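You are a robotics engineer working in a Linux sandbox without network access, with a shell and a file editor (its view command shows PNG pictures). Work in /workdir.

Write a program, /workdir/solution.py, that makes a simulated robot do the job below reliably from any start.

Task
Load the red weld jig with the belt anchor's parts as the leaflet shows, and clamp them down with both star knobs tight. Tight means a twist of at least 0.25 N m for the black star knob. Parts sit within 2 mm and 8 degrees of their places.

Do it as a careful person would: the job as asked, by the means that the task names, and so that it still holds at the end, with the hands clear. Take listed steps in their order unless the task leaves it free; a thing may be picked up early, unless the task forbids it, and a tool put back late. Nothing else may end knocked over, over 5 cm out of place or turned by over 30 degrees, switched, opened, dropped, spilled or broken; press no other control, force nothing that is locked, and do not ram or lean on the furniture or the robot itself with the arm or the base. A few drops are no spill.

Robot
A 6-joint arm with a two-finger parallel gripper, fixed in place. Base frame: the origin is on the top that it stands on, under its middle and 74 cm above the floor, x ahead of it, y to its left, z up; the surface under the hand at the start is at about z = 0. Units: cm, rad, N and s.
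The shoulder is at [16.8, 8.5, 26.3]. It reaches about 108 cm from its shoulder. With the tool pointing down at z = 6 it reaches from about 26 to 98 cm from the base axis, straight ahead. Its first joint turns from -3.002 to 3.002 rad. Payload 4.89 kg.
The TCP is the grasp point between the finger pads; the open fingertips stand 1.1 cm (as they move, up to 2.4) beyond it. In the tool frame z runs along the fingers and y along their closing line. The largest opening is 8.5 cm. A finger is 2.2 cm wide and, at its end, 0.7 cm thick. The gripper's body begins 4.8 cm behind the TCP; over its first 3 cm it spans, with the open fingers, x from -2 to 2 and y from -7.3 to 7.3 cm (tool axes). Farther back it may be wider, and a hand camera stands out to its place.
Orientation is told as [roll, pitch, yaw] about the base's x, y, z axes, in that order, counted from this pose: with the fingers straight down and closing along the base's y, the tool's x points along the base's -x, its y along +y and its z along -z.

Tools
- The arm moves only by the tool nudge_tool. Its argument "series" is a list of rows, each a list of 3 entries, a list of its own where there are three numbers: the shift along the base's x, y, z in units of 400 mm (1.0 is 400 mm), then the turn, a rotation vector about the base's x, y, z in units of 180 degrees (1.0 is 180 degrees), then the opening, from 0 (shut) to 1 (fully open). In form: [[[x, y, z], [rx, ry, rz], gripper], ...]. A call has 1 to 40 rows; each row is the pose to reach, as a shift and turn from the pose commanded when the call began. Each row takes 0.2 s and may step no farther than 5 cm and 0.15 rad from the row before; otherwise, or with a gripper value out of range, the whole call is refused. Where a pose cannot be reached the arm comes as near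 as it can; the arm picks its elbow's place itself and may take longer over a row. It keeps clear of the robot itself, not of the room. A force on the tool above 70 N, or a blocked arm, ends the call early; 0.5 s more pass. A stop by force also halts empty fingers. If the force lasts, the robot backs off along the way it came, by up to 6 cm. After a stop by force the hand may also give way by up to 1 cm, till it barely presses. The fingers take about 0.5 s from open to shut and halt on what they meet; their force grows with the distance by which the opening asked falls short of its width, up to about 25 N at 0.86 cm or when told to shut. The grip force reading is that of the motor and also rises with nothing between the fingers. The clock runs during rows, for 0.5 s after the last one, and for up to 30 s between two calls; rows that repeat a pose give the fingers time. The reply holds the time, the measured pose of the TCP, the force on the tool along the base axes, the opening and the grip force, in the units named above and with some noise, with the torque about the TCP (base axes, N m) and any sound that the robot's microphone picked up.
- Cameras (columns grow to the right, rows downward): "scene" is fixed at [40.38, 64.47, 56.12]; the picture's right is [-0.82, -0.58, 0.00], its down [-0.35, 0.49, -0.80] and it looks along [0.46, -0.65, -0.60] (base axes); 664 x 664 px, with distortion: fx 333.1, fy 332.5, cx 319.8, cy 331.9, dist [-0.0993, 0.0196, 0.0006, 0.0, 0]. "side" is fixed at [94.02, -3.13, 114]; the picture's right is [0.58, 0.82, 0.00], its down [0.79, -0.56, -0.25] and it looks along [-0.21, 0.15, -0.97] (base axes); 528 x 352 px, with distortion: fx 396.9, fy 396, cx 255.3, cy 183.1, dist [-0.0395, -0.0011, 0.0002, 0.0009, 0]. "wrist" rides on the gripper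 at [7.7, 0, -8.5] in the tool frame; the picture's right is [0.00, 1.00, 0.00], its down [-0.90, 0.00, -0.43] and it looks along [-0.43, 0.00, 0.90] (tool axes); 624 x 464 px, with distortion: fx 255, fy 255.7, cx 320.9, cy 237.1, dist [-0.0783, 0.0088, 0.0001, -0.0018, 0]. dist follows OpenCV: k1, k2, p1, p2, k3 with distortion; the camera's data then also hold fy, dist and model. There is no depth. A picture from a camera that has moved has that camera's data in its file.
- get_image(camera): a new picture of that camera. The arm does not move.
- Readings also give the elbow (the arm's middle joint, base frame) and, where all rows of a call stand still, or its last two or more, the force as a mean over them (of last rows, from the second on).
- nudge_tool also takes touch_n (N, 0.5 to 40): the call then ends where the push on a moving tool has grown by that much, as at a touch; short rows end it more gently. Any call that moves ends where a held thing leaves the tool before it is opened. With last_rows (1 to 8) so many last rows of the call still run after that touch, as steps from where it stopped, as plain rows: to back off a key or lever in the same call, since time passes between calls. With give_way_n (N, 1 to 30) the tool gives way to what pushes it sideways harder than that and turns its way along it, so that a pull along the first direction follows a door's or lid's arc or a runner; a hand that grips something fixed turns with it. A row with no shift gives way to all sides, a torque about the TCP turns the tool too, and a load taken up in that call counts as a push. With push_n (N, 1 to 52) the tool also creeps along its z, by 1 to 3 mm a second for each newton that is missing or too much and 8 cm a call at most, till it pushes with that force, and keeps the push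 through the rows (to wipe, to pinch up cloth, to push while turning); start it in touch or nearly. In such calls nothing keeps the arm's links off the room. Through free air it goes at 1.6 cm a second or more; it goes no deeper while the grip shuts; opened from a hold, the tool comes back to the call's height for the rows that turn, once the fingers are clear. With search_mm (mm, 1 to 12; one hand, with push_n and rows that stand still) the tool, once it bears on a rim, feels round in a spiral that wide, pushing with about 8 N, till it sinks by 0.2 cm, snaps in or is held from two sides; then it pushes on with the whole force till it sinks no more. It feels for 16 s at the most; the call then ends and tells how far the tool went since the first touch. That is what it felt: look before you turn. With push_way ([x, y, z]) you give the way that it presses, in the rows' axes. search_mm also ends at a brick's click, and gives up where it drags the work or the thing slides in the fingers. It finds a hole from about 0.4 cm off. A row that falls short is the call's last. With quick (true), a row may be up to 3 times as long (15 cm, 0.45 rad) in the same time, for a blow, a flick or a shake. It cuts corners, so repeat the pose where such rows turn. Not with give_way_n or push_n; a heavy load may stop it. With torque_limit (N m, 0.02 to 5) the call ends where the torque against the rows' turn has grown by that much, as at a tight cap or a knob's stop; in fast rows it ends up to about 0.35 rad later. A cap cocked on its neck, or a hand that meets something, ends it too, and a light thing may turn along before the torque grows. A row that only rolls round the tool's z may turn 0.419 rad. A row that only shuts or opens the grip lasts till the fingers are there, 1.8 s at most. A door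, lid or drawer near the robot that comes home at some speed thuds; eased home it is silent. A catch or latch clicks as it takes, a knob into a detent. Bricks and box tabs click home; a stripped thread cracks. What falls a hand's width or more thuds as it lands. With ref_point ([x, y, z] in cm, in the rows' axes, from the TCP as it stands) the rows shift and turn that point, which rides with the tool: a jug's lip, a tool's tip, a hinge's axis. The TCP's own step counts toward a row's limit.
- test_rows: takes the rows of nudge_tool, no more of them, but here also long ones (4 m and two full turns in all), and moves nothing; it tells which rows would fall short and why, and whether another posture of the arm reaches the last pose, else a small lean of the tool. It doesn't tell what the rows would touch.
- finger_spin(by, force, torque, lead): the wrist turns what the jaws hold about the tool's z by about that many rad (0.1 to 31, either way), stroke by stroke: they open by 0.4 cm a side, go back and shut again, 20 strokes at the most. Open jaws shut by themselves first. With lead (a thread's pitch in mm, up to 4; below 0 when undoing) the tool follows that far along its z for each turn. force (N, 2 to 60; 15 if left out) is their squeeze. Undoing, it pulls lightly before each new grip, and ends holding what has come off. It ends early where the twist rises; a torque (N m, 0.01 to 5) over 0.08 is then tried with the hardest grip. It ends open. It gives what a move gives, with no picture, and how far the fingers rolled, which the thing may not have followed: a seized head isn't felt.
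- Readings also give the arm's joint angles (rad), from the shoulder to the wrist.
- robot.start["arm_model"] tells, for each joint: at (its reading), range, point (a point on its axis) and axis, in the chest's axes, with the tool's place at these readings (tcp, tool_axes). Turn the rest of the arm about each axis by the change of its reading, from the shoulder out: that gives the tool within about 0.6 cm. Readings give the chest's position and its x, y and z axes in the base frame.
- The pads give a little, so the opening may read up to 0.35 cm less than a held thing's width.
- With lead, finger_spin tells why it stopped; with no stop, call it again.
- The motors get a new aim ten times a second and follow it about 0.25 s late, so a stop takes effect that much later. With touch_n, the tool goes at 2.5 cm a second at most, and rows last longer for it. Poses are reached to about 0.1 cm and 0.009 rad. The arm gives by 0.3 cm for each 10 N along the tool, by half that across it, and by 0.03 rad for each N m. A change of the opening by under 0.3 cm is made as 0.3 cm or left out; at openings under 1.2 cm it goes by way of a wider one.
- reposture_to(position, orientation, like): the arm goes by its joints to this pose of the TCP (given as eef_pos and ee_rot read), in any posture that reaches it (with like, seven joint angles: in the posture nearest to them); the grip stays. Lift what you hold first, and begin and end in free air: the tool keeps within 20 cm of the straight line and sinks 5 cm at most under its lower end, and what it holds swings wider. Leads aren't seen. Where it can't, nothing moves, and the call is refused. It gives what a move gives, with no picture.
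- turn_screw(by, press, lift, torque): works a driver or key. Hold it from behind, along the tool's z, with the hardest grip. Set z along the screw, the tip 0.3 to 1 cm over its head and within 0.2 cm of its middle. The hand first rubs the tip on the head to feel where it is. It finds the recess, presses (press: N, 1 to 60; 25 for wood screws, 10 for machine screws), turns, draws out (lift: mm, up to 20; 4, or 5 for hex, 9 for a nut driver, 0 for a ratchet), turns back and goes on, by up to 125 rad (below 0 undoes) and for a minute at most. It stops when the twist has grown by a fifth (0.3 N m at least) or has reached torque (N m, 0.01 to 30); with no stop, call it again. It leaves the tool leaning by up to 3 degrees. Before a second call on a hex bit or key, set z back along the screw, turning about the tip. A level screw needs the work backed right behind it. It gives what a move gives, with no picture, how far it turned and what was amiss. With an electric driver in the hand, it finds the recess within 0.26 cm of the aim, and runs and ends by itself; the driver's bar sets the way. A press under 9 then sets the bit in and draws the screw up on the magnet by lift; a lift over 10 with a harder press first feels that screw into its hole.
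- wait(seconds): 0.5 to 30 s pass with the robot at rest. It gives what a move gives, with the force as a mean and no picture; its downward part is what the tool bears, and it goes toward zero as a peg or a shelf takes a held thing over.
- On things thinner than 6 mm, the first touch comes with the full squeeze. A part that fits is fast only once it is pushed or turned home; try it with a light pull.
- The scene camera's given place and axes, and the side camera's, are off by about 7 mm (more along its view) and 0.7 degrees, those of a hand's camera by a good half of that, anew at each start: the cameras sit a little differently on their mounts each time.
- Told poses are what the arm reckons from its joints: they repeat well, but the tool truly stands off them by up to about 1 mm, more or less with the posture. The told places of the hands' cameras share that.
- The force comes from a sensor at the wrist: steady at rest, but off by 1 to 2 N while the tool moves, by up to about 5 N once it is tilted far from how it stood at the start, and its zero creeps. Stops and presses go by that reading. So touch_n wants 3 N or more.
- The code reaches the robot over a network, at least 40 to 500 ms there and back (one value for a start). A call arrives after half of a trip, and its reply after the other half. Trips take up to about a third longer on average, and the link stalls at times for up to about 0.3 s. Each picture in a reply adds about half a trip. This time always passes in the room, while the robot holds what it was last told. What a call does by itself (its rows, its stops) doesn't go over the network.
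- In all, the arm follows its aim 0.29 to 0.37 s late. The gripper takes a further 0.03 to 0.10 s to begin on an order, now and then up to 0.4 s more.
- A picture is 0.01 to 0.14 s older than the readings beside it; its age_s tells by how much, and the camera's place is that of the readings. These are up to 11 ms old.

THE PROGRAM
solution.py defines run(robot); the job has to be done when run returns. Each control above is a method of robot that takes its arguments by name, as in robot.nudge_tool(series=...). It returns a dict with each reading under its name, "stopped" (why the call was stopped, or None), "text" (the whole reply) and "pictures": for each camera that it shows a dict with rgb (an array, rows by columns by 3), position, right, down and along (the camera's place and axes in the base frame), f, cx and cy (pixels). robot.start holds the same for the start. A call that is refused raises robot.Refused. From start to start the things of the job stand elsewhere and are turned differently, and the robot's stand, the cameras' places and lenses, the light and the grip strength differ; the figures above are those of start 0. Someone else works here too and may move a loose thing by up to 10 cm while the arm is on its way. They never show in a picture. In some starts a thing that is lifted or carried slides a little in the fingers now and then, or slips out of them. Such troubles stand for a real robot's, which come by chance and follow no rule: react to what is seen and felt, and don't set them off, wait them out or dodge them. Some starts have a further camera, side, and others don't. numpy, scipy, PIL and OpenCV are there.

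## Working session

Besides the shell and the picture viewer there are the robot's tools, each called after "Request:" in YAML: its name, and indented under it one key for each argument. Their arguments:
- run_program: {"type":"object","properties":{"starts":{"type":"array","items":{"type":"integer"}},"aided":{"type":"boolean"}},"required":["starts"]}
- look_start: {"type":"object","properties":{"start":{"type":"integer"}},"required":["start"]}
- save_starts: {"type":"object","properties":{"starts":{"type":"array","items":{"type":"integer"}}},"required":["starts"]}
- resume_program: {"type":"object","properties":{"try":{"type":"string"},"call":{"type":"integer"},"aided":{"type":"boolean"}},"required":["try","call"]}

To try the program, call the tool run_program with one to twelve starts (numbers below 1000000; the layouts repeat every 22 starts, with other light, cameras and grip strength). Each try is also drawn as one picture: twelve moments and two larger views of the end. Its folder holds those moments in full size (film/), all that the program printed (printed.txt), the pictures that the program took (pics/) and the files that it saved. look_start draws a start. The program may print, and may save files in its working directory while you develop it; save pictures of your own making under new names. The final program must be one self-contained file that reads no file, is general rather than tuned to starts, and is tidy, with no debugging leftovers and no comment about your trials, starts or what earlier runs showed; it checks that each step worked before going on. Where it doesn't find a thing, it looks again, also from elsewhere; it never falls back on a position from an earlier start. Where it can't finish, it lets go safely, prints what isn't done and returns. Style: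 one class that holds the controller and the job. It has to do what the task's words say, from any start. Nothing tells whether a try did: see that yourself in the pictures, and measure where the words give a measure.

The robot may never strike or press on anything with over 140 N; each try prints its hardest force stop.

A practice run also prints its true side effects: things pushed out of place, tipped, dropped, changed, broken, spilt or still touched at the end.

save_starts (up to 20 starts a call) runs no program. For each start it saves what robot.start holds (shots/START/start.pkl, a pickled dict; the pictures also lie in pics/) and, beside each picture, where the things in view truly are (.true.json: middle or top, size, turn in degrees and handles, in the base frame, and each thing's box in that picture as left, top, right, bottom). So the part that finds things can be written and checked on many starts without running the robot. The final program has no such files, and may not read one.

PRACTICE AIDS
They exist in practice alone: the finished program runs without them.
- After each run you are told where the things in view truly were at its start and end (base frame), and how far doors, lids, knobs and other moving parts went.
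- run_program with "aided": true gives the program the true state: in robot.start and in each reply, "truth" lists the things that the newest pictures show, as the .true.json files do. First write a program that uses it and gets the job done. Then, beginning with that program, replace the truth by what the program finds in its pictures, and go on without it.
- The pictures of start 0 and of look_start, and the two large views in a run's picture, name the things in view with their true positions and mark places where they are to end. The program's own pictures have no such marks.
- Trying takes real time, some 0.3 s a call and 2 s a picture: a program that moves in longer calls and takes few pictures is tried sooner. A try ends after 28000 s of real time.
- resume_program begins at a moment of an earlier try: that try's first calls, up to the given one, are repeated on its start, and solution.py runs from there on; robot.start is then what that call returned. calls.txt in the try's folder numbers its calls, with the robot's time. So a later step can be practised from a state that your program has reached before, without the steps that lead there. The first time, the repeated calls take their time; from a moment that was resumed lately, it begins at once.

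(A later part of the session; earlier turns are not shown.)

View /workdir/runs/033_start40/film.png

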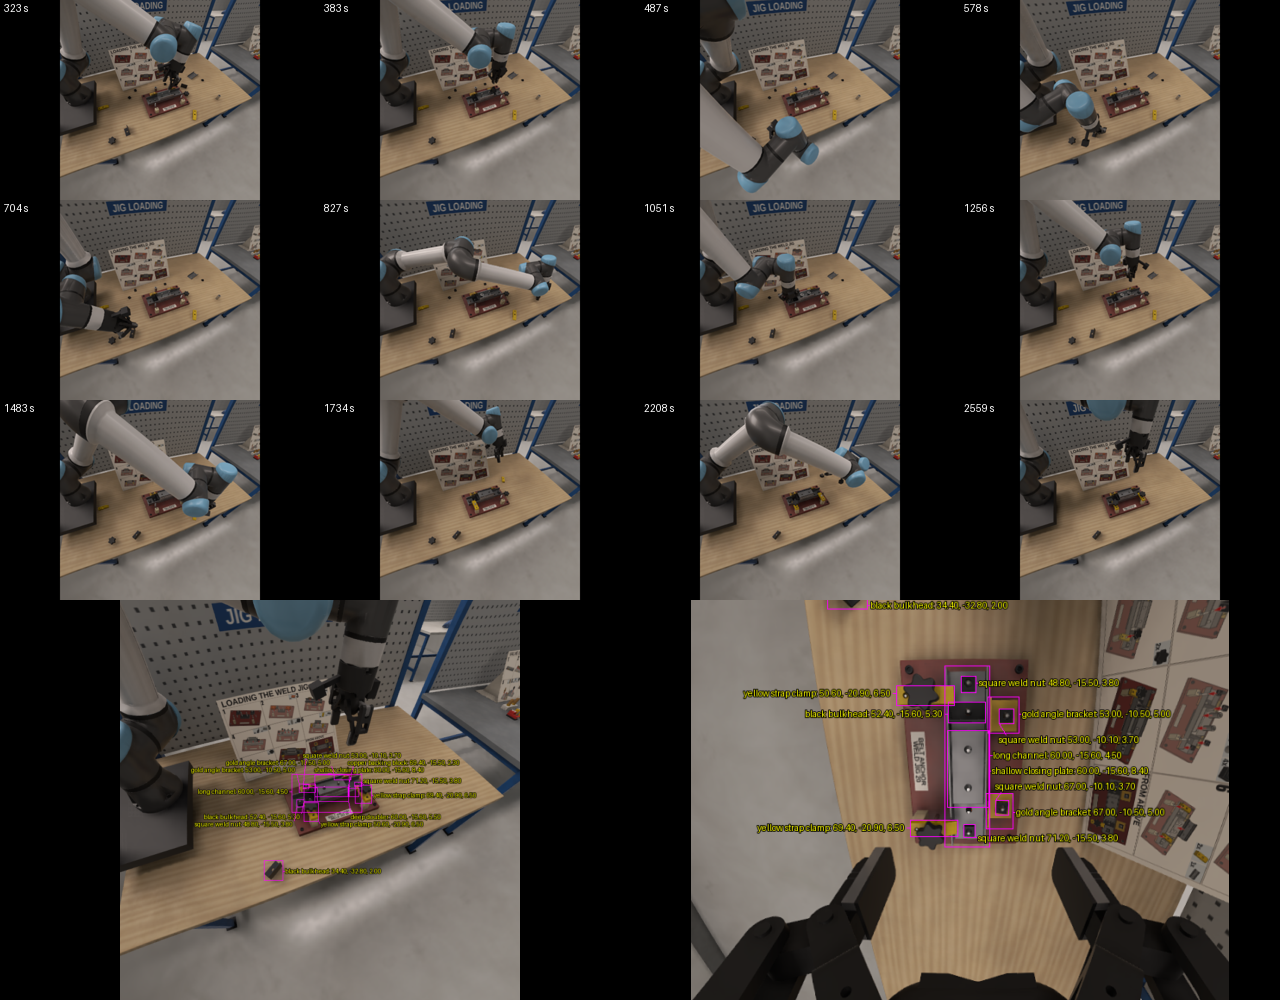

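```bash
cd /workdir/dev/src; wc -l *; cat 00_head.py 10_geometry.py 20_models.py
```

```text
    13 00_head.py
   151 10_geometry.py
   181 20_models.py
    89 30_arm.py
   204 40_vision.py
   255 45_detect.py
   101 47_fallen.py
   383 50_plan.py
   537 60_job.py
   114 90_debug.py
  2028 total
"""Loads the red weld jig with the belt anchor's parts and clamps them down with the star knobs."""
from contextlib import suppress
from functools import lru_cache
from itertools import compress, islice, product
from types import SimpleNamespace as Record

import cv2
import numpy as np
from numpy.linalg import inv, norm
from scipy.spatial.distance import cdist
from scipy.spatial.transform import Rotation

UP = np.array([0.0, 0.0, 1.0])
# ----------------------------------------------------------------------------------------------
# Poses and solids (cm, rad; a pose is a 4 x 4 matrix)
# ----------------------------------------------------------------------------------------------

def pose(x=0.0, y=0.0, z=0.0, yaw=0.0):
    c, s = np.cos(yaw), np.sin(yaw)
    return np.array([[c, -s, 0, x], [s, c, 0, y], [0, 0, 1, z], [0, 0, 0, 1.0]])


def twist(vector):
    """The pose with shift vector[:3] and rotation vector vector[3:]."""
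    frame = np.eye(4)
    frame[:3, :3] = cv2.Rodrigues(np.array(vector[3:], float))[0]
    frame[:3, 3] = vector[:3]
    return frame


def tilt(about_x=0.0, about_y=0.0):
    return twist([0, 0, 0, about_x, 0, 0]) @ twist([0, 0, 0, 0, about_y, 0])


def rotation_vector(frame):
    return Rotation.from_matrix(frame[:3, :3]).as_rotvec()


def apply(frame, points):
    return np.asarray(points, float) @ frame[:3, :3].T + frame[:3, 3]


def shifted(frame, shift):
    return pose(*shift) @ frame


def moved(frame, vector, pivot):
    """The pose turned about a pivot by vector[3:] and shifted by vector[:3]."""
    return shifted(twist(vector) @ shifted(frame, -pivot), pivot)


def yaw_of(frame):
    return np.arctan2(frame[1, 0], frame[0, 0])


def separation(one, other):
    """How far two poses are apart, a tenth of a radian counting as a centimetre."""
    return norm((one - other)[:3, 3]) + 7.1 * norm((one - other)[:3, :3])


def unit(vectors):
    return vectors / np.maximum(np.linalg.norm(vectors, axis=-1, keepdims=True), 1e-9)


def loft(first, second):
    """The convex solid between two like polygons: its corners, faces and edges."""
    n = len(first)
    corners = np.array([*first, *second], float)
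    faces = [[i, (i + 1) % n, (i + 1) % n + n, i + n] for i in range(n)]
    faces += [list(range(n)), list(range(n, 2 * n))]
    planes = []
    for face in faces:
        ring = corners[face]
        normal = unit(np.cross(ring, np.roll(ring, -1, 0)).sum(0))
        normal *= np.sign(normal @ (ring.mean(0) - corners.mean(0)))
        planes.append([*normal, -normal @ ring.mean(0)])
    edges = []
    for i in range(n):
        j = (i + 1) % n
        edges += [(i, j, i, n), (i + n, j + n, i, n + 1), (j, j + n, i, j)]
    return Record(corners=corners, faces=faces, planes=np.array(planes), edges=edges)


def prism(outline, z0, z1):
    return loft([(x, y, z0) for x, y in outline], [(x, y, z1) for x, y in outline])


def bar(profile, x0, x1):
    return loft([(x0, y, z) for y, z in profile], [(x1, y, z) for y, z in profile])


def box(x0, x1, y0, y1, z0, z1):
    return prism([(x0, y0), (x1, y0), (x1, y1), (x0, y1)], z0, z1)


def rod(x, y, radius, z0, z1, top_radius=None, sides=16):
    angles = np.arange(sides) * 2 * np.pi / sides
    return loft(*[[(x + r * np.cos(a), y + r * np.sin(a), z) for a in angles]
                  for r, z in ((radius, z0), (top_radius or radius, z1))])


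def stack_planes(solids):
    """The solids' planes as one array; short lists are filled up by repeating."""
    most = max(len(solid.planes) for solid in solids)
    return np.array([np.resize(solid.planes, (most, 4)) for solid in solids])


def distance(planes, points):
    """Signed distance (a lower bound) of each point from the nearest of the solids."""
    flat = planes.reshape(-1, 4)
    side = points @ flat[:, :3].T + flat[:, 3]
    return side.reshape(len(points), *planes.shape[:2]).max(2).min(1)


def hidden(planes, points, eye):
    """Which of the points one of the solids hides from the eye."""
    flat = planes.reshape(-1, 4).astype(np.float32)
    size = (len(points), *planes.shape[:2])
    start = (points.astype(np.float32) @ flat[:, :3].T + flat[:, 3]).reshape(size)
    end = (flat[:, :3] @ eye + flat[:, 3]).astype(np.float32).reshape(size[1:])
    with np.errstate(divide="ignore", invalid="ignore"):
        crossing = start / (start - end)
    enter = np.where(start > 0, np.where(end > 0, 2, crossing), 0).max(2)
    leave = np.where((start <= 0) & (end > 0), crossing, 1).min(2)
    return (enter < leave).any(1)


def shape(solids, holes=(), step=0.3):
    """A rigid body of solids with upright holes (x, y, radius, z0, z1), sampled along its edges."""
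    planes = stack_planes(solids)
    rows = []
    for solid in solids:
        for i, j, left, right in solid.edges:
            a, b = solid.corners[i], solid.corners[j]
            count = int(np.linalg.norm(b - a) / step + 0.63)
            rows += [(a + (b - a) * (k + 0.5) / count, unit(b - a), solid.planes[left, :3],
                      solid.planes[right, :3]) for k in range(count)]
    points, _, one, two = np.array(rows).transpose(1, 0, 2)
    bend = (one * two).sum(1, keepdims=True)
    over_one, over_two = unit(one * bend - two), unit(two * bend - one)
    buried = [distance(planes, points + 0.02 * way) < 0
              for way in (one + over_one, two + over_two, one + two)]
    seam = np.where(buried[2], buried[0] & buried[1], buried[0] | buried[1])
    rows = [row for row, drop in zip(rows, seam) if not drop]
    lifts = [unit(row[2] + row[3]) for row in rows]
    concave = (buried[2] & ~seam)[~seam]
    for k in np.nonzero(concave)[0]:
        point, tangent, one, two = rows[k]
        if distance(planes, (point + 0.02 * (one - two))[None])[0] < 0:
            one, two = two, one
        rows[k], lifts[k] = (point, tangent, one, one + 1e-3 * two), unit(one - two)
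    sharp = [c or row[2] @ row[3] < 0.9 for row, c in zip(rows, concave)]
    edge_count = len(rows)
    for x, y, radius, z0, z1 in holes:
        for angle in np.arange(14) * np.pi / 7:
            out = np.array([np.cos(angle), np.sin(angle), 0])
            for z, up in ((z1, UP), (z0, -UP)):
                rows.append((np.array([x, y, z]) + radius * out, np.cross(UP, out), up, -out))
                lifts.append(up)
                sharp.append(True)
    points, tangents, one, two = np.array(rows).transpose(1, 0, 2)
    return Record(solids=solids, holes=holes, planes=planes, points=points, tangents=tangents,
                  one=one, two=two, lifted=points + 0.03 * np.array(lifts), sharp=np.array(sharp),
                  rims=np.arange(len(rows)) >= edge_count, corners=np.vstack([solid.corners for solid in solids]))
# ----------------------------------------------------------------------------------------------
# The jig, the parts and the leaflet's plan (the jig's x runs along the channel, y to the back)
# ----------------------------------------------------------------------------------------------

SHEET = 0.25
BORE = 0.5
SIDES = (-1, 1)


def pin(x, y, z0, z1, radius=0.45):
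    return [rod(x, y, radius, z0, z1 - 0.65), rod(x, y, radius, z1 - 0.65, z1, 0.16)]


def jig_shape():
    solids = [box(-15, 15, -10, 8.8, 0, 1.6), box(-4.4, 4.4, -2, 2, 1.6, 3),
              box(-4.8, 4.8, -9.1, -6.9, 1.6, 1.63)]
    for s in SIDES:
        solids += [box(s * 5.2, s * 8.8, 3.2, 7, 1.6, 3), box(s * 8.3, s * 10.5, -9.1, -7.1, 1.6, 5.8),
                   *pin(s * 2.6, 0, 3, 9), *pin(s * 7.6, 0, 1.6, 4.7), *pin(s * 11.2, 0, 1.6, 5.05),
                   *pin(s * 7, 5.4, 3, 5.05), rod(s * 9.4, -5.5, 0.39, 1.6, 8.15),
                   rod(s * 9.4, -8, 0.28, 5.8, 7.2),
                   rod(s * 13.6, -8.6, 0.61, 1.6, 1.75), rod(s * 13.6, 7.4, 0.61, 1.6, 1.75)]
    return shape(solids, step=0.5)


def channel_shape(length, width, height, holes):
    x, y = length / 2, width / 2
    walls = [box(-x, x, s * y, s * (y - SHEET), SHEET, height) for s in SIDES]
    return shape([box(-x, x, -y, y, 0, SHEET), *walls],
                 [(s * at, 0, BORE, 0, SHEET) for at in holes for s in SIDES])


def angle_shape(width, back, front):
    x = width / 2
    return shape([box(-x, x, back, front, 0, SHEET), box(-x, x, back, back + SHEET, SHEET, 4.04)],
                 [(0, 0, BORE, 0, SHEET)])


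def knob_shape():
    lobe = [(0, 0, 0), (1.26, -0.73, 0), (2.03, -0.19, 0), (2.03, 0.19, 0), (1.26, 0.73, 0)]
    lobes = [prism(apply(pose(yaw=k * np.pi / 3), lobe)[:, :2], 1.3, 2.5) for k in range(6)]
    return shape([rod(0, 0, 0.9, 0, 1.3), *lobes])


JIG = jig_shape()
BENCH = box(-70, 70, -24.5, 50.5, -0.01, 0)
LEAFLET = shape([bar([(0, 0.25), (15.15, 26.5), (15.4, 26.35), (0.25, 0.1)], -21, 21)], step=1)
EASEL = shape([bar([(-0.2, 0), (15.1, 26.5), (15.5, 26.5), (19.3, 0)], -21, 21)], step=1)
TOP_EDGE = pose(0, 15.27, 26.42) @ tilt(-np.pi / 6)
STAND = shape([box(-21, 15.1, -21.5, 13, 6.8, 10.3), rod(0, 0, 14, 0, 6.8), rod(6, 0, 7.7, 10.3, 34)], step=1)
SHAPES = {
    "block": shape([box(-3.1, 3.1, -2.2, 2.2, 0, 1.4)], [(s * 1.8, 0, 0.47, 0, 1.4) for s in SIDES]),
    "channel": channel_shape(26, 5.6, 2.78, (2.6, 7.6, 11.2)),
    "bracket": angle_shape(4.36, -2.55, 1.78),
    "doubler": channel_shape(10, 5, 4.25, (2.6,)),
    "bulkhead": angle_shape(4.86, -1.4, 1.385),
    "tube": shape([rod(0, 0, 1, 0, 4)], [(0, 0, 0.46, 0, 4)]),
    "nut": shape([box(-0.93, 0.93, -0.93, 0.93, 0, 0.9)], [(0, 0, 0.47, 0, 0.9)], step=0.2),
    "plate": channel_shape(10, 5, 1.45, (2.6,)),
    "strap": shape([bar([(-3.5, 0), (3.6, 0), (3.6, 0.55), (1.7, 1.38), (-3.5, 1.38)], -1.1, 1.1)],
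                   [(0, 0, 0.43, 0, 1.38), (0, -2.5, 0.32, 0, 1.38)]),
    "knob": knob_shape(),
}
TUBE_TOP = shape([rod(0, 0, 1, 3.9, 4)])
COLOURS = {"block": "copper", "bracket": "yellow", "strap": "yellow", "channel": "steel",
           "doubler": "steel", "plate": "steel", "tube": "steel", "bulkhead": "black", "nut": "black",
           "knob": "black"}
REPEATS = {"block": 2, "channel": 2, "doubler": 2, "plate": 2, "nut": 4, "knob": 6, "tube": 24,
           "bracket": 1, "bulkhead": 1, "strap": 1}
PEGBOARD = shape([box(-100, 100, 50.7, 56, 0, 53)], step=2.5)
POLE = shape([rod(-14, -14.5, 8, 10.3, 120, sides=8)], step=3)

# The leaflet's steps in their order: each part with its place in the jig.
PLAN = [
    *[("block", pose(s * 9.4, 0, 1.6)) for s in SIDES],
    ("channel", pose(0, 0, 3)),
    *[("bracket", pose(s * 7, 5.4, 3)) for s in SIDES],
    ("doubler", pose(0, 0, 3.25)),
    *[("bulkhead", pose(s * 7.6, 0, 3.25, -s * np.pi / 2)) for s in SIDES],
    *[("tube", pose(s * 2.6, 0, 3.5)) for s in SIDES],
    *[("nut", pose(s * x, y, 3.25)) for x, y in ((11.2, 0), (7, 5.4)) for s in SIDES],
    ("plate", pose(0, 0, 7.5)),
    *[("strap", pose(s * 9.4, -5.5, 5.8)) for s in SIDES],
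    *[("knob", pose(s * 9.4, -5.5, 7.2)) for s in SIDES],
]
# Heights in the jig at which a part on its way down meets a pin's tip or an edge.
ENTRIES = {"block": (5.05, 4.7), "channel": (9, 5.05), "bracket": (5.8, 5.05), "doubler": (9, 5.8),
           "bulkhead": (5.8, 4.7), "tube": (9,), "nut": (5.05,), "plate": (9,), "strap": (8.15, 7.2),
           "knob": (8.15,)}


def pinch(line, middle, width, depths=(2.2,), slides=(), skew=0.0, cost=0.0):
    """Two faces to hold a part by: their normal, the point between them and their distance.

    depths (below the part's top) and slides (along the faces) tell where the pads may go; skew is
    how far askew the fingers may close and still turn the part square to them.
    """
    return Record(line=np.array(line, float), middle=np.array(middle, float), width=width, depths=depths,
                  slides=(0, *slides), skew=skew, cost=cost)


def heading(yaw):
    return np.array([np.cos(yaw), np.sin(yaw), 0])


def channel_pinches(width, height, depths, slides):
    walls = [pinch(Y, (0, s * (width - SHEET) / 2, height / 2), SHEET, (min(height - 0.5, 2.2),), slides, 1.0, 1.0)
             for s in SIDES]
    return [pinch(Y, (0, 0, height / 2), width, depths, slides, 0.6), *walls, pinch(Z, (0, 0, height / 2), height)]


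def angle_pinches(width, back, front, depths):
    return [pinch(Y, (0, back + SHEET / 2, 2), SHEET, depths, (1.3,), 1.0),
            pinch(Z, (0, (back + front) / 2, SHEET / 2), SHEET, skew=1.0),
            pinch(X, (0, back + 0.3, 0.3), width, (1.5, 3.0), cost=3.0)]


X, Y, Z = np.eye(3)
PINCHES = {
    "block": [pinch(Y, (0, 0, 0.7), 4.4, (1.15,), (1, 2), 0.6), pinch(X, (0, 0, 0.7), 6.2, (1.15,), (1,), 0.6, 0.2),
              pinch(Z, (0, 0, 0.7), 1.4, skew=1.0)],
    "channel": channel_pinches(5.6, 2.78, (2.0, 1.0), ()),
    "bracket": angle_pinches(4.4, -2.55, 1.8, (1.0, 2.2)),
    "doubler": channel_pinches(5.0, 4.25, (1.4, 2.5), (2, 3.6)),
    "bulkhead": angle_pinches(4.9, -1.4, 1.4, (2.0, 1.2)),
    "tube": [pinch(heading(k * np.pi / 12), (0, 0, 2), 2.0, (1.9,)) for k in range(12)],
    "nut": [pinch(line, (0, 0, 0.45), 1.86, (0.7,), (0.5,), 0.8) for line in (X, Y)],
    "plate": channel_pinches(5.0, 1.45, (1.15,), (2, 3.6)),
    "strap": [pinch(X, (0, -0.4, 0.7), 2.2, (1.1,), (1.2, 2.2), 1.0), pinch(Y, (0, 0.05, 0.5), 7.1, (1.2,), (), 0.2, 1.5),
              pinch(Z, (0, -0.8, 0.69), 1.38, skew=1.0)],
    "knob": [*[pinch(heading((k + 0.5) * np.pi / 3), (0, 0, 1.9), 3.7, (1.5,), (), 0.6) for k in range(3)],
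             *[pinch(heading(k * np.pi / 3), (0, 0, 1.9), 4.06, (1.5,), cost=4.0) for k in range(3)]],
}
# How a toppled part can lie: its own direction that points down, and the turns it takes to right it.
TOPPLES = {
    "block": [(X, 1), (Y, 1)],
    "tube": [(X, 1)],
    "nut": [(X, 1)],
    "strap": [(X, 1), (-X, 1), (-Y, 1), (Z, 2)],
    "bracket": [(X, 1), (-X, 1), (-Y, 2), (unit(3.75 * Y + 4.1 * Z), 3)],
    "bulkhead": [(X, 1), (-X, 1), (-Y, 2), (unit(3.75 * Y + 2.55 * Z), 3)],
    "knob": [(unit(1.3 * Y - 0.95 * Z), 1), (Y, 1), (Z, 2)],
    **{kind: [(X, 1), (Y, 2), (Z, 2)] for kind in ("channel", "doubler", "plate")},
}
REVERSIBLE = ("block", "tube", "nut")


def grounded(kind, place):
    """The part's pose, turned as given, with its middle over the origin and its lowest point at z = 0."""
    corners = apply(place, SHAPES[kind].corners)
    return shifted(place, -np.array([*(corners.min(0) + corners.max(0))[:2] / 2, corners[:, 2].min()]))


def lying(kind, down):
    """The pose in which the part rests with this direction of its own pointing down."""
    axis = np.cross(down, -UP) if abs(down[2]) < 0.99 else X
    return grounded(kind, twist([0, 0, 0, *unit(axis) * np.arccos(-down[2])]))


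@lru_cache(maxsize=None)
def rests(kind):
    """Every way the part can lie, as (its direction that points down, turns from upright)."""
    yaws = np.arange(REPEATS[kind]) * 2 * np.pi / REPEATS[kind]
    return [(-Z, 0), *[(Z, 0)] * (kind in REVERSIBLE),
            *[(apply(pose(yaw=yaw), down), count) for down, count in TOPPLES[kind] for yaw in yaws]]


def turns_to_right(kind, place):
    return max(rests(kind), key=lambda rest: -rest[0] @ place[2, :3])[1]


def levelled(kind, place, down):
    """The part's pose on the bench after the least turn that makes this direction of its own point down."""
    axis = np.cross(place[:3, :3] @ down, -UP)
    return grounded(kind, twist([0, 0, 0, *unit(axis) * np.arcsin(min(norm(axis), 1))]) @ place)


def is_perched(kind, place):
    """Whether the part lies on something other than the bare bench."""
    level = max(-down @ place[2, :3] for down, _ in rests(kind))
    return level < 0.99 or apply(place, SHAPES[kind].corners)[:, 2].min() > 0.6
```

```bash
cd /workdir/dev/src; cat 30_arm.py
```

```text
# ----------------------------------------------------------------------------------------------
# The arm and the hand
# ----------------------------------------------------------------------------------------------

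SHOULDER = np.array([6.0, 0.0, 26.3])
UPPER_ARM, FOREARM, WRIST_LINK, WRIST_OFFSET, HAND_LENGTH = 42.5, 39.2, 9.97, 13.4, 24.2
JOINT_LOW = np.array([-2.9, -1.6, 0.14, -1.1, 0.45, -2.98])
JOINT_HIGH = np.array([2.9, 1.9, 2.78, 4.7, 2.7, 2.98])
POINT_DOWN = np.diag([-1.0, 1.0, -1.0, 1.0])
FULL_GAP = 8.5


def arm_axes(turn):
    return np.array([np.cos(turn), np.sin(turn), 0]), np.array([-np.sin(turn), np.cos(turn), 0])


def arm_chain(joints):
    """The elbow, the forearm's end and the wrist's centre (in the arm's plane), and the tool."""
    out, left = arm_axes(joints[0])
    slope = joints[1] + joints[2]
    droop = slope - joints[3]
    link = np.cos(droop) * out - np.sin(droop) * UP
    elbow = SHOULDER + UPPER_ARM * (np.sin(joints[1]) * out + np.cos(joints[1]) * UP)
    end = elbow + FOREARM * (np.sin(slope) * out + np.cos(slope) * UP)
    wrist = end + WRIST_OFFSET * left + WRIST_LINK * link
    z = np.cos(joints[4]) * left - np.sin(joints[4]) * (np.cos(droop) * UP + np.sin(droop) * out)
    x = -link * np.cos(joints[5]) - np.cross(z, link) * np.sin(joints[5])
    tool = np.eye(4)
    tool[:3] = np.column_stack([x, np.cross(z, x), z, wrist + HAND_LENGTH * z])
    return elbow, end, wrist, tool


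def joints_for(tool, limited=True):
    """The joint angles for a pose of the tool, or None if it is out of reach."""
    x, z = tool[:3, 0], tool[:3, 2]
    wrist = tool[:3, 3] - HAND_LENGTH * z - SHOULDER
    radius = np.hypot(wrist[0], wrist[1])
    if limited and radius < WRIST_OFFSET + 4:
        return None
    turn = np.arctan2(wrist[1], wrist[0]) - np.arcsin(min(WRIST_OFFSET / radius, 1))
    out, left = arm_axes(turn)
    droop = np.arctan2(-z @ out, -z[2])
    link = np.cos(droop) * out - np.sin(droop) * UP
    ahead, height = (wrist - WRIST_LINK * link) @ out, wrist[2] - WRIST_LINK * link[2]
    bend = (ahead ** 2 + height ** 2 - UPPER_ARM ** 2 - FOREARM ** 2) / (2 * UPPER_ARM * FOREARM)
    elbow = np.arccos(np.clip(bend, -1, 1))
    lift = np.arctan2(ahead, height) - np.arctan2(FOREARM * np.sin(elbow),
                                                  UPPER_ARM + FOREARM * np.cos(elbow))
    joints = np.array([turn, lift, elbow, lift + elbow - droop, np.arccos(np.clip(z @ left, -1, 1)),
                       np.arctan2(link @ tool[:3, 1], -link @ x)])
    if limited and not ((joints > JOINT_LOW) & (joints < JOINT_HIGH)).all():
        return None
    return joints


def arm_spheres(joints):
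    """Centres and radii of spheres that cover the arm from the shoulder to the flange."""
    elbow, end, wrist, tool = arm_chain(joints)
    left, z = arm_axes(joints[0])[1], tool[:3, 2]
    corner = end + WRIST_OFFSET * left
    links = [(SHOULDER + 13.8 * left, elbow + 13.8 * left, 5.2, 12), (elbow + 17.5 * left, elbow, 6.0, 4),
             (elbow, end, 4.1, 12), (end - 2.5 * left, corner, 4.2, 5),
             (corner + 0.25 * (corner - wrist), wrist, 4.2, 4), (wrist - 2.5 * z, wrist + 10 * z, 4.2, 6)]
    return (np.vstack([np.linspace(a, b, count) for a, b, _, count in links]),
            np.concatenate([np.full(count, radius) for _, _, radius, count in links]))


def fingertip(gap):
    """How far the fingertips stand beyond the TCP at this opening."""
    return np.sqrt(5.75 ** 2 - (gap / 2 - 0.55) ** 2) - 3.35


@lru_cache(maxsize=None)
def hand_shape(gap):
    """The gripper and its camera in the tool's frame; the first two solids are the pads."""
    y, tip = gap / 2, fingertip(gap)
    swing = 0.8 * (1 - gap / FULL_GAP) - 0.13
    knuckle_y, knuckle_z = 3.06 + 3.18 * np.cos(swing), -8.35 + 3.18 * np.sin(swing)
    links = [
        (1.1, [(y, tip), (y + 0.7, tip), (y + 0.7, tip - 3.75), (y, tip - 3.75)]),
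        (0.75, [(y + 0.7, tip - 0.6), (y + 1.3, tip - 1.3), (y + 1.45, tip - 3.9), (y + 0.7, tip - 3.9)]),
        (1.35, [(y + 0.2, tip - 3.8), (y + 1.5, tip - 3.8), (y + 3.1, tip - 4.6), (y + 3.1, tip - 5.6),
                (y + 0.2, tip - 5.0)]),
        (1.95, [(y + 0.15, tip - 4.3), (y + 1.35, tip - 4.3), (2.2, -8), (0.6, -7.5)]),
        (1.35, [(y + 2, tip - 4.7), (y + 3.1, tip - 4.7), (knuckle_y + 0.8, knuckle_z),
                (knuckle_y, knuckle_z - 0.8), (3, -9)])]
    solids = [bar([(s * a, b) for a, b in profile], -half, half) for half, profile in links for s in SIDES]
    solids += [box(-3.4, 3.4, -4, 4, -14, -6.4), box(3.4, 10, -2.4, 2.4, -12.5, -7)]
    return shape(solids, step=0.6)
```

```bash
cd /workdir/dev/src; cat 50_plan.py
```

```text
# ----------------------------------------------------------------------------------------------
# Planning moves and grips
# ----------------------------------------------------------------------------------------------

LEANS = sorted({s * lean for lean in (0, 0.15, 0.3, 0.42, 0.54, 0.66, 0.78, 0.9, 1.02) for s in SIDES})
DETOUR = 2.0
STAND_OFF = 9.0
HOVER = 11.0
LEEWAY = 2.4
EDGE_RISE = 5.0


def obstacle(body, place):
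    """A body at its place, ready for distance tests."""
    points = apply(place, np.vstack([body.points, body.corners]))
    return Record(points=points, planes=body.planes @ inv(place), low=points.min(0), high=points.max(0))


def clearance(one, others, enough):
    """The distance of one obstacle from the others, or enough if it is more."""
    least = enough
    for other in others:
        if (other.low - enough < one.high).all() and (one.low - enough < other.high).all():
            for a, b in ((one, other), (other, one)):
                near = a.points[((a.points > b.low - enough) & (a.points < b.high + enough)).all(1)]
                if len(near):
                    least = min(least, distance(b.planes, near).min())
    return least


def hand_at(tool, gap):
    return obstacle(hand_shape(round(gap, 1)), tool)


def ball_distance(thing, centres):
    """The distance of each point from a convex obstacle."""
    planes = thing.planes[0]
    sides = centres @ planes[:, :3].T + planes[:, 3]
    lengths = sides.max(1)
    beside = (distance(thing.planes, centres - lengths[:, None] * planes[sides.argmax(1), :3]) > 0.01) & (lengths < 10)
    lengths[beside] = cdist(centres[beside], thing.points).min(1, initial=np.inf)
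    return lengths


def leeway(tool, room):
    """The arm's distance from the furniture at this pose; zero if it cannot go there."""
    joints = joints_for(tool)
    if joints is None or any(separation(tool, other) < 2.5 for other in room.shunned):
        return 0.0
    centres, radii = arm_spheres(joints)
    hand = apply(tool, hand_shape(FULL_GAP).corners)
    if ((centres[:, 2] - radii).min() < 5.0 or (distance(room.stand.planes, centres[16:]) - radii[16:]).min() < 4.3
            or (cdist(hand, centres[:28]) - radii[:28]).min() < 4.3):
        return 0.0
    return min((ball_distance(thing, centres) - radii).min() for thing in room.furniture)


def is_free(tool, gap, room, things, held=None, margin=1.2):
    """Whether arm, hand and held part keep the margin from everything at this pose."""
    if leeway(tool, room) < LEEWAY + margin:
        return False
    movers = [hand_at(tool, gap)] + ([obstacle(SHAPES[held.kind], tool @ held.hold)] if held else [])
    margin = max(margin, 0.3)
    return all(mover.low[2] > margin and clearance(mover, room.fixed + things, margin) >= margin
               for mover in movers)


def straight(start, goal, step=3.0):
    """Poses along a straight line; the last is the goal."""
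    turn, shift = rotation_vector(goal @ inv(start)), (goal - start)[:3, 3]
    count = int(max(norm(shift) / step, norm(turn) / 0.1)) + 1
    return [moved(start, np.array([*shift, *turn]) * share, start[:3, 3]) for share in np.arange(1, count + 1) / count]


def swing(start, goal):
    """Poses along an even motion of all joints; the last is the goal."""
    first, last = joints_for(start, False), joints_for(goal, False)
    fine = [arm_chain(joints)[3] for joints in np.linspace(first, last, 17)]
    count = int(16 * max(max(norm((a - b)[:3, 3]) / 4.2, norm(rotation_vector(a @ inv(b))) / 0.135)
                         for a, b in zip(fine, fine[1:]))) + 1
    return [arm_chain(joints)[3] for joints in np.linspace(first, last, count + 1)[1:-1]] + [goal]


def raised(tool, height, outward=0.0):
    out = unit(tool[:3, 3] * [1, 1, 0] - SHOULDER * [1, 1, 0])
    return shifted(tool, UP * max(height - tool[2, 3], 0) + outward * out)


def straight_wrist(tool):
    """The tool's pose with the arm as it is, but without the wrist's sideways bend."""
    joints = joints_for(tool, False)
    return arm_chain([*joints[:4], np.pi / 2, joints[5]])[3]


def route(start, goal, gap, room, things, held):
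    """A free way between two poses, or None."""
    def at_an_end(tool):
        return min(separation(tool, start), separation(tool, goal)) < 1.5

    sidesteps = sorted([*product((0, 8, -8), repeat=2), (-16, -16)], key=norm)
    for margin, height, (leave, arrive), bent in product((2.0, 1.2, 0.1), (0, 17, 24, 32, 42), sidesteps, (True, False)):
        first, last = raised(start, height, leave), raised(goal, height, arrive)
        if joints_for(last) is None or (height and joints_for(first) is None) or (height < 24 and not bent):
            continue
        stops = [first, last] if bent else [first, straight_wrist(first), straight_wrist(last), last]
        path = [*straight(start, first), *(tool for leg in zip(stops, stops[1:]) for tool in swing(*leg)),
                *straight(last, goal)]
        if all(at_an_end(tool) or is_free(tool, gap, room, things, held, margin) for tool in path):
            return path
    return None


@lru_cache(maxsize=None)
def leaning_pad(width, depth, lean):
    """The tool's pose that centres the pads' lowest depth over the origin, their lowest edge at z = 0."""
    tool = tilt(0, lean) @ POINT_DOWN
    x, back = np.meshgrid(np.linspace(-1.1, 1.1, 23), np.linspace(0, 3, 31))
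    pad = apply(tool, np.column_stack([x.ravel(), 0 * x.ravel(), fingertip(width) - back.ravel()]))
    lowest = pad[:, 2].min()
    return shifted(tool, [-pad[pad[:, 2] < lowest + depth, 0].mean(), 0, -lowest])


def grips(kind, place):
    """The ways to take a part where it lies, the likeliest first."""
    top = apply(place, SHAPES[kind].corners)[:, 2].max()
    upright = place[2, 2] > 0.9
    options = []
    for faces in PINCHES[kind]:
        if abs(place[2, :3] @ faces.line) > 0.1:
            continue
        depths = faces.depths if upright else sorted({min(depth, top - 0.2) for depth in (0.8, 1.1, 1.5, 2.2)})[::-1]
        slides = {s * slide for slide in (faces.slides if upright else (0, 0.5, 1, 1.6, 2.5)) for s in SIDES}
        skews = [skew for skew in np.arange(-5, 6) * 0.2 if abs(skew) < faces.skew + 0.01]
        for (rank, depth), slide, lean, skew in product(enumerate(depths), sorted(slides), LEANS, skews):
            cost = faces.cost + 0.1 * rank + 0.3 * bool(slide) + 0.2 * abs(slide) + 2 * abs(lean) + 0.3 * bool(lean)
            options.append((cost + DETOUR * bool(skew) + 1.5 * abs(skew), faces, depth, slide, lean, skew))
    for cost, faces, depth, slide, lean, skew in sorted(options, key=lambda option: option[0]):
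        line = place[:3, :3] @ faces.line
        middle = apply(place, faces.middle) + slide * np.cross(UP, line)
        for flip in (0, np.pi):
            frame = pose(*middle[:2], max(top - depth, 0.2), np.arctan2(-line[0], line[1]) + flip)
            hold, squared = (inv(frame @ pose(yaw=yaw) @ leaning_pad(faces.width, depth, lean)) @ place
                             for yaw in (skew, 0))
            yield Record(kind=kind, hold=hold, squared=squared, width=faces.width, skew=skew, cost=cost)


def contact_area(grip):
    """How much of the less covered pad lies on the part."""
    x, back = np.meshgrid(np.linspace(-1.05, 1.05, 15), np.linspace(0.07, 3, 21))
    pads = [np.column_stack([x.ravel(), np.full(x.size, s * (grip.width / 2 - 0.1)), fingertip(grip.width) - back.ravel()])
            for s in SIDES]
    return 0.022 * min((distance(SHAPES[grip.kind].planes, apply(inv(grip.squared), pad)) < 0).sum() for pad in pads)


def way_down(grip, place):
    """How the tool stands as it sets the part down at the origin, if toppled then nearer to upright."""
    left = turns_to_right(grip.kind, place)
    best = Record(tool=grounded(grip.kind, place) @ inv(grip.squared), cost=30.0 * (left > 0), rights=False)
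    area = contact_area(grip) if left else 1
    down, line = -place[2, :3], grip.squared[1, :3]
    for goal, count in rests(grip.kind):
        angle = np.arccos(np.clip(goal @ down, -1, 1))
        if count < left and abs(goal @ line) < 0.1 and angle < 2.45 and area > 0.25:
            turned = place @ twist([0, 0, 0, *unit(np.cross(goal, down)) * min(angle, 1.7)])
            tool = grounded(grip.kind, turned) @ inv(grip.squared)
            corners = apply(tool, hand_shape(round(grip.width, 1)).corners)
            fall = max(0.15 - corners[:, 2].min(), 0.7 - corners[32:, 2].min(), 0)
            lean = np.arccos(np.clip(-tool[2, 2], -1, 1))
            cost = 3 * count + 6 * fall + 2 * lean + 3 * max(lean - 0.8, 0) + 1.5 / area
            if fall < 1.2 and lean < 0.96 and cost < best.cost:
                best = Record(tool=shifted(tool, UP * fall), cost=cost, rights=True)
    return best if area > 0.25 else None


def way_out(grip, part, room, things):
    """How the hand best comes to a loose part and leaves with it: opening, direction, cost."""
    tool = part.place @ inv(grip.hold)
    spare = leeway(tool, room)
    if spare < LEEWAY:
        return None
    near, body, perched = room.fixed + things, SHAPES[part.kind], is_perched(part.kind, part.place)
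    itself = obstacle(body, part.place)
    shut = clearance(hand_at(tool, grip.width), near, 0.8)
    span = grip.width / np.cos(grip.skew) + 2.2 * np.tan(abs(grip.skew))
    if part.kind in ("nut", "knob"):
        span = min(span, 2 * norm(body.corners[:, :2], axis=1).max())
    for play, margin in ((1.8, 0.15), (1.3, 0.15), (0.9, 0.15), *[(0.6, -0.03)] * int(perched)):
        gap = min(span + play, FULL_GAP)
        hand = hand_at(tool, gap)
        if min(shut, hand.low[2] + 0.05, clearance(hand, near, 0.2), clearance(hand, [itself], 0.3) - 0.1) < margin:
            continue
        for way in (UP,) if perched else (-tool[:3, 2], UP):
            if not is_free(shifted(tool, way * STAND_OFF), gap, room, things):
                continue
            steps = [way * length for length in (0, 1, 2, 3, 4.5, 6.5)]
            hands = min(clearance(hand_at(shifted(tool, step), gap), near, 0.8) for step in steps)
            load = min(clearance(obstacle(body, shifted(part.place, step)), near, 0.3) for step in steps)
            if hands >= margin and load >= clearance(itself, near, 0.3) - (0.4 if perched else 0.02):
                return Record(gap=gap, way=way, cost=1.8 - play + 2 * (0.8 - min(shut, hands)) + 2 * max(4.5 - spare, 0))
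    return None


def way_in(grip, target, room, things):
    """How the held part best goes to its place in the jig: its pose there, the opening to let go with, cost."""
    repeats = REPEATS[grip.kind]
    places = [target @ pose(yaw=2 * np.pi * k / repeats) for k in range(repeats)]
    tools = [place @ inv(grip.hold) for place in places]
    if grip.skew or (grip.kind == "knob" and tools[0][2, 2] > -0.99):
        return None
    best = None
    for place, tool in sorted(zip(places, tools), key=lambda each: abs(joints_for(each[1], False)[5])):
        turn = 0.05 * abs(joints_for(tool, False)[5])
        if (best and turn >= best.cost) or any(
                leeway(shifted(tool, UP * rise), room) < LEEWAY + 1.0 for rise in (0, HOVER - place[2, 3])):
            continue
        for play in (1.2, 0.7):
            gap, spare = min(grip.width + play, FULL_GAP), 0.5
            for rise, opening in ((0, gap), (0, grip.width), (1, gap), (2.5, gap), (4.5, gap)):
                if spare > 0.12:
                    spare = clearance(hand_at(shifted(tool, UP * rise), opening), room.fixed + things, spare)
            cost = 0.5 * (1.2 - play) + 2 * (0.5 - spare) + turn
            if spare > 0.12 and (best is None or cost < best.cost):
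                best = Record(place=place, gap=gap, cost=cost)
    return best


def free_grip(part, tool, itself, near):
    """The grip with the hand about at this pose, centred on what lies between the pads, and its merit."""
    grid = np.mgrid[-1.35:1.4:0.45, -4.2:4.2:0.1, -0.2:2.7:0.2].reshape(3, -1).T
    inside = grid[distance(itself.planes, apply(tool, grid)) < 0]
    if len(inside) < 10:
        return Record(merit=-np.inf)
    low, high = inside[:, 1].min() - 0.05, inside[:, 1].max() + 0.05
    width, tool = min(high - low, FULL_GAP - 0.6), tool @ pose(0, (low + high) / 2)
    tool = tool @ pose(z=2.3 - fingertip(width))
    bite = min(2.3 - inside[(abs(inside[:, 1] - side) < 0.2) & (abs(inside[:, 0]) < 1), 2].min(initial=3) for side in (low, high))
    askew = min(np.arccos(min(abs(part.place[:3, :3] @ faces.line @ tool[:3, 1]), 1)) for faces in PINCHES[part.kind])
    hands = [hand_at(shifted(tool, UP * rise), width + 0.6) for rise in (0, 2)]
    spare = min(hands[0].low[2], clearance(hand_at(tool, width), near, 0.4),
                *(min(clearance(hand, near, 0.4), 1.5 * clearance(hand, [itself], 0.4)) for hand in hands))
    lever = norm((tool @ pose(z=fingertip(width)))[:2, 3] - apply(part.place, sketch(part.kind).middle)[:2])
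    merit = min(spare, bite - 0.2, 0.7 - askew) + 0.08 * min(bite, 1.5) - 0.2 * askew - 0.15 * tool[2, 2] - 0.02 * lever
    hold = inv(tool) @ part.place
    return Record(kind=part.kind, hold=hold, squared=hold, width=width, skew=0.01, cost=-merit, merit=merit)


def fishing_grip(part, room, things):
    """A grip, however shallow or askew, that gets a part off the things that it has fallen on, or None."""
    lines, chance = sketch(part.kind), np.random.default_rng(len(room.shunned))
    itself, middle = obstacle(SHAPES[part.kind], part.place), apply(part.place, lines.middle)
    near = [thing for thing in room.fixed + things if cdist(thing.points, [middle]).min() < 15]

    def rated(x):
        tool = pose(*middle + x[:3], x[3]) @ tilt(*np.clip(x[4:], -0.7, 0.7)) @ POINT_DOWN
        return (free_grip(part, tool, itself, near) if leeway(tool, room) > LEEWAY else Record(merit=-np.inf)), x

    swarm = [*map(rated, chance.normal([0, 0, 2, 0, 0, 0], [0.15 * lines.size] * 3 + [3, 0.3, 0.3], (900, 6)))]
    for step in np.geomspace(0.25, 0.05, 9):
        swarm += [rated(x) for _, parent in sorted(swarm, key=lambda each: -each[0].merit)[:20]
                  for x in chance.normal(parent, step * np.array([1, 1, 1, 0.7, 0.5, 0.5]), (7, 6))]
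    for grip, _ in sorted(swarm, key=lambda each: -each[0].merit)[:300:3]:
        grip.lift = grip.merit > 0.1 and way_out(grip, part, room, things)
        if grip.lift:
            grip.direct, grip.down = False, Record(tool=grounded(part.kind, part.place) @ inv(grip.hold))
            return grip
    return None


def choose_grip(part, target, room, things):
    """The best grip for a part; one that cannot go straight into the jig costs a detour."""
    if is_perched(part.kind, part.place):
        return fishing_grip(part, room, things)
    best, left, downs = None, turns_to_right(part.kind, part.place), {}
    for grip in grips(part.kind, part.place):
        if best and grip.cost + 3 * left >= best.cost - 0.2:
            break
        if grip.squared.tobytes() not in downs:
            downs[grip.squared.tobytes()] = way_down(grip, part.place)
        grip.down = downs[grip.squared.tobytes()]
        if not grip.down or (best and grip.cost + grip.down.cost >= best.cost):
            continue
        grip.lift = way_out(grip, part, room, things)
        if grip.lift:
            entry = None if left or target is None else way_in(grip, target, room, things)
            grip.direct = entry is not None
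            grip.cost += grip.lift.cost + (entry.cost if entry else DETOUR * (not grip.skew) + grip.down.cost)
            if best is None or grip.cost < best.cost:
                best = grip
    return best


def make_room(jig=None, leaflet=None):
    """The things that stay where they are, as far as they are known."""
    stand, furniture = obstacle(STAND, np.eye(4)), [obstacle(POLE, np.eye(4))]
    furniture += [obstacle(body, place) for body, place in ((PEGBOARD, jig), (EASEL, leaflet)) if place is not None]
    return Record(stand=stand, furniture=furniture, shunned=[],
                  fixed=[stand, *furniture] + ([] if jig is None else [obstacle(JIG, jig)]))


def descent(kind, place):
    """The part's poses in the jig's frame from above down to its seat, in short steps where it may touch."""
    steps, height, seat = [], HOVER, place[2, 3] - 0.12
    while height > seat:
        aside = 0.12 if kind == "bracket" and height > 5.5 else 0.0
        steps.append(shifted(place, [0, aside, height - place[2, 3]]))
        wary = height < seat + 0.7 or any(-0.6 < height - entry < 0.65 for entry in ENTRIES[kind])
        height -= 0.15 if wary else 0.45
    return [*steps, shifted(place, -0.12 * UP)]


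def parking_spots(grip, origin, jig, room, things):
    """Tool poses that set the held part down on a free spot in easy reach, the best first."""
    size = norm(apply(grip.down.tool @ grip.hold, SHAPES[grip.kind].corners)[:, :2], axis=1).max()
    rim = np.vstack([thing.points[::3] for thing in things + room.fixed])[:, :2]
    spots = apply(jig, [(x, y, 0) for x in range(-46, 47, 2) for y in range(-16, 15, 2)])
    spare = cdist(spots[:, :2], rim).min(1) - size
    radius = norm(spots[:, :2] - SHOULDER[:2], axis=1)
    costs = (0.5 * np.maximum(6 - spare, 0) + 0.1 * np.maximum(abs(radius - 58) - 18, 0)
             + 0.02 * norm((spots - origin)[:, :2], axis=1))
    gap = min(grip.lift.gap + 1, FULL_GAP)
    for k in np.argsort(costs):
        if spare[k] > 1.0 and 32 < radius[k] < 86:
            for turn in (0, 0.5, -0.5, 1.0, -1.0, 1.6, -1.6, 2.3, -2.3, 3.1):
                tool = pose(*spots[k], turn) @ grip.down.tool
                if (leeway(tool, room) > LEEWAY + 2.0 and is_free(shifted(tool, UP * STAND_OFF), FULL_GAP, room, things)
                        and clearance(obstacle(SHAPES[grip.kind], tool @ grip.hold), room.fixed, 1.0) >= 1.0
                        and all(clearance(hand_at(shifted(tool, UP * rise), gap), room.fixed + things, 1.0) >= 1.0
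                                for rise in (0, 3, 6))):
                    yield tool


def settled(kind, place):
    """The pose in which a part that is let go like this comes to rest on the bench."""
    down, count = max(rests(kind), key=lambda rest: -rest[0] @ place[2, :3])
    level, middle = levelled(kind, place, down), apply(place, SHAPES[kind].corners).mean(0)
    return pose(*middle[:2]) @ grounded(kind, level if count else pose(yaw=yaw_of(level)))


def choose_parking(grip, origin, target, jig, room, things):
    """The tool's pose that sets the held part down where the next grip gets it on, or None."""
    spots = list(islice(parking_spots(grip, origin, jig, room, things), 10))
    for tool in spots:
        place = settled(grip.kind, tool @ grip.hold)
        again = choose_grip(Record(kind=grip.kind, place=place), target, room, things)
        if again and (again.direct or again.down.rights or target is None):
            return tool
    return spots[0] if spots else None


def swept(start, goal, things):
    """For each thing, whether the leaflet would come too near it on its way from one place to another."""
    easels = [obstacle(EASEL, place) for place in (start, *straight(start, goal))]
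    gaps = [[clearance(easel, [thing], 1.5) for easel in easels] for thing in things]
    return [min(each) < each[0] - 0.1 for each in gaps]


def leaflet_places(leaflet, jig, tools, things):
    """Places for the leaflet that leave room for the first of these tool poses, the best first."""
    hands, fixed, rated = [hand_at(tool, FULL_GAP) for tool in tools], make_room(jig).fixed, []
    for *shift, yaw in product(range(-32, 33, 4), (0, 3, 6, 9), (0, 0.2, -0.2, 0.4, -0.4)):
        place = shifted(leaflet, jig[:3, :2] @ shift) @ pose(yaw=yaw)
        room, easel = make_room(jig, place), obstacle(EASEL, place)
        spares = (min(leeway(tool, room) - LEEWAY, clearance(hand, [easel], 4.0)) for tool, hand in zip(tools, hands))
        if abs((inv(jig) @ place)[0, 3]) < 45 and (spare := next(spares)) > 1.0 and not any(swept(leaflet, place, fixed)):
            crowding = np.maximum(3.5 - np.array([spare, *spares]), 0).sum()
            rated.append((crowding + 0.08 * separation(place, leaflet) + 4 * sum(swept(leaflet, place, things)), place))
    return [place for _, place in sorted(rated, key=lambda each: each[0])]


def plan_carry(start, goal, jig, margin):
    """The tool's poses that take the leaflet by its top edge from one place to another, or None."""
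    places, bare = [start, *straight(start, goal, 0.7)], make_room(jig)
    rooms = [(place, make_room(jig, place)) for place in (start, goal, *places[5::5])]
    board, options = [obstacle(LEAFLET, np.eye(4))], []
    for along, lean, flip in product(range(-12, 13, 4), LEANS, (0, np.pi)):
        hold = TOP_EDGE @ pose(along, 0, -2, flip) @ leaning_pad(0.3, 2, lean)
        if (all(is_free(shifted(place @ hold, UP * EDGE_RISE), FULL_GAP, room, [], None, margin) for place, room in rooms[:2])
                and clearance(hand_at(hold, 0.3), board, 0.1) > -0.05
                and all(is_free(place @ hold, FULL_GAP, bare, [], None, margin) for place, _ in rooms)):
            spare = min(leeway(place @ hold, room) for place, room in rooms)
            if spare > LEEWAY + margin:
                options.append((0.1 * abs(along) + abs(lean) + 3 * max(3.5 - spare, 0), hold))
    return [place @ min(options, key=lambda option: option[0])[1] for place in places] if options else None
```

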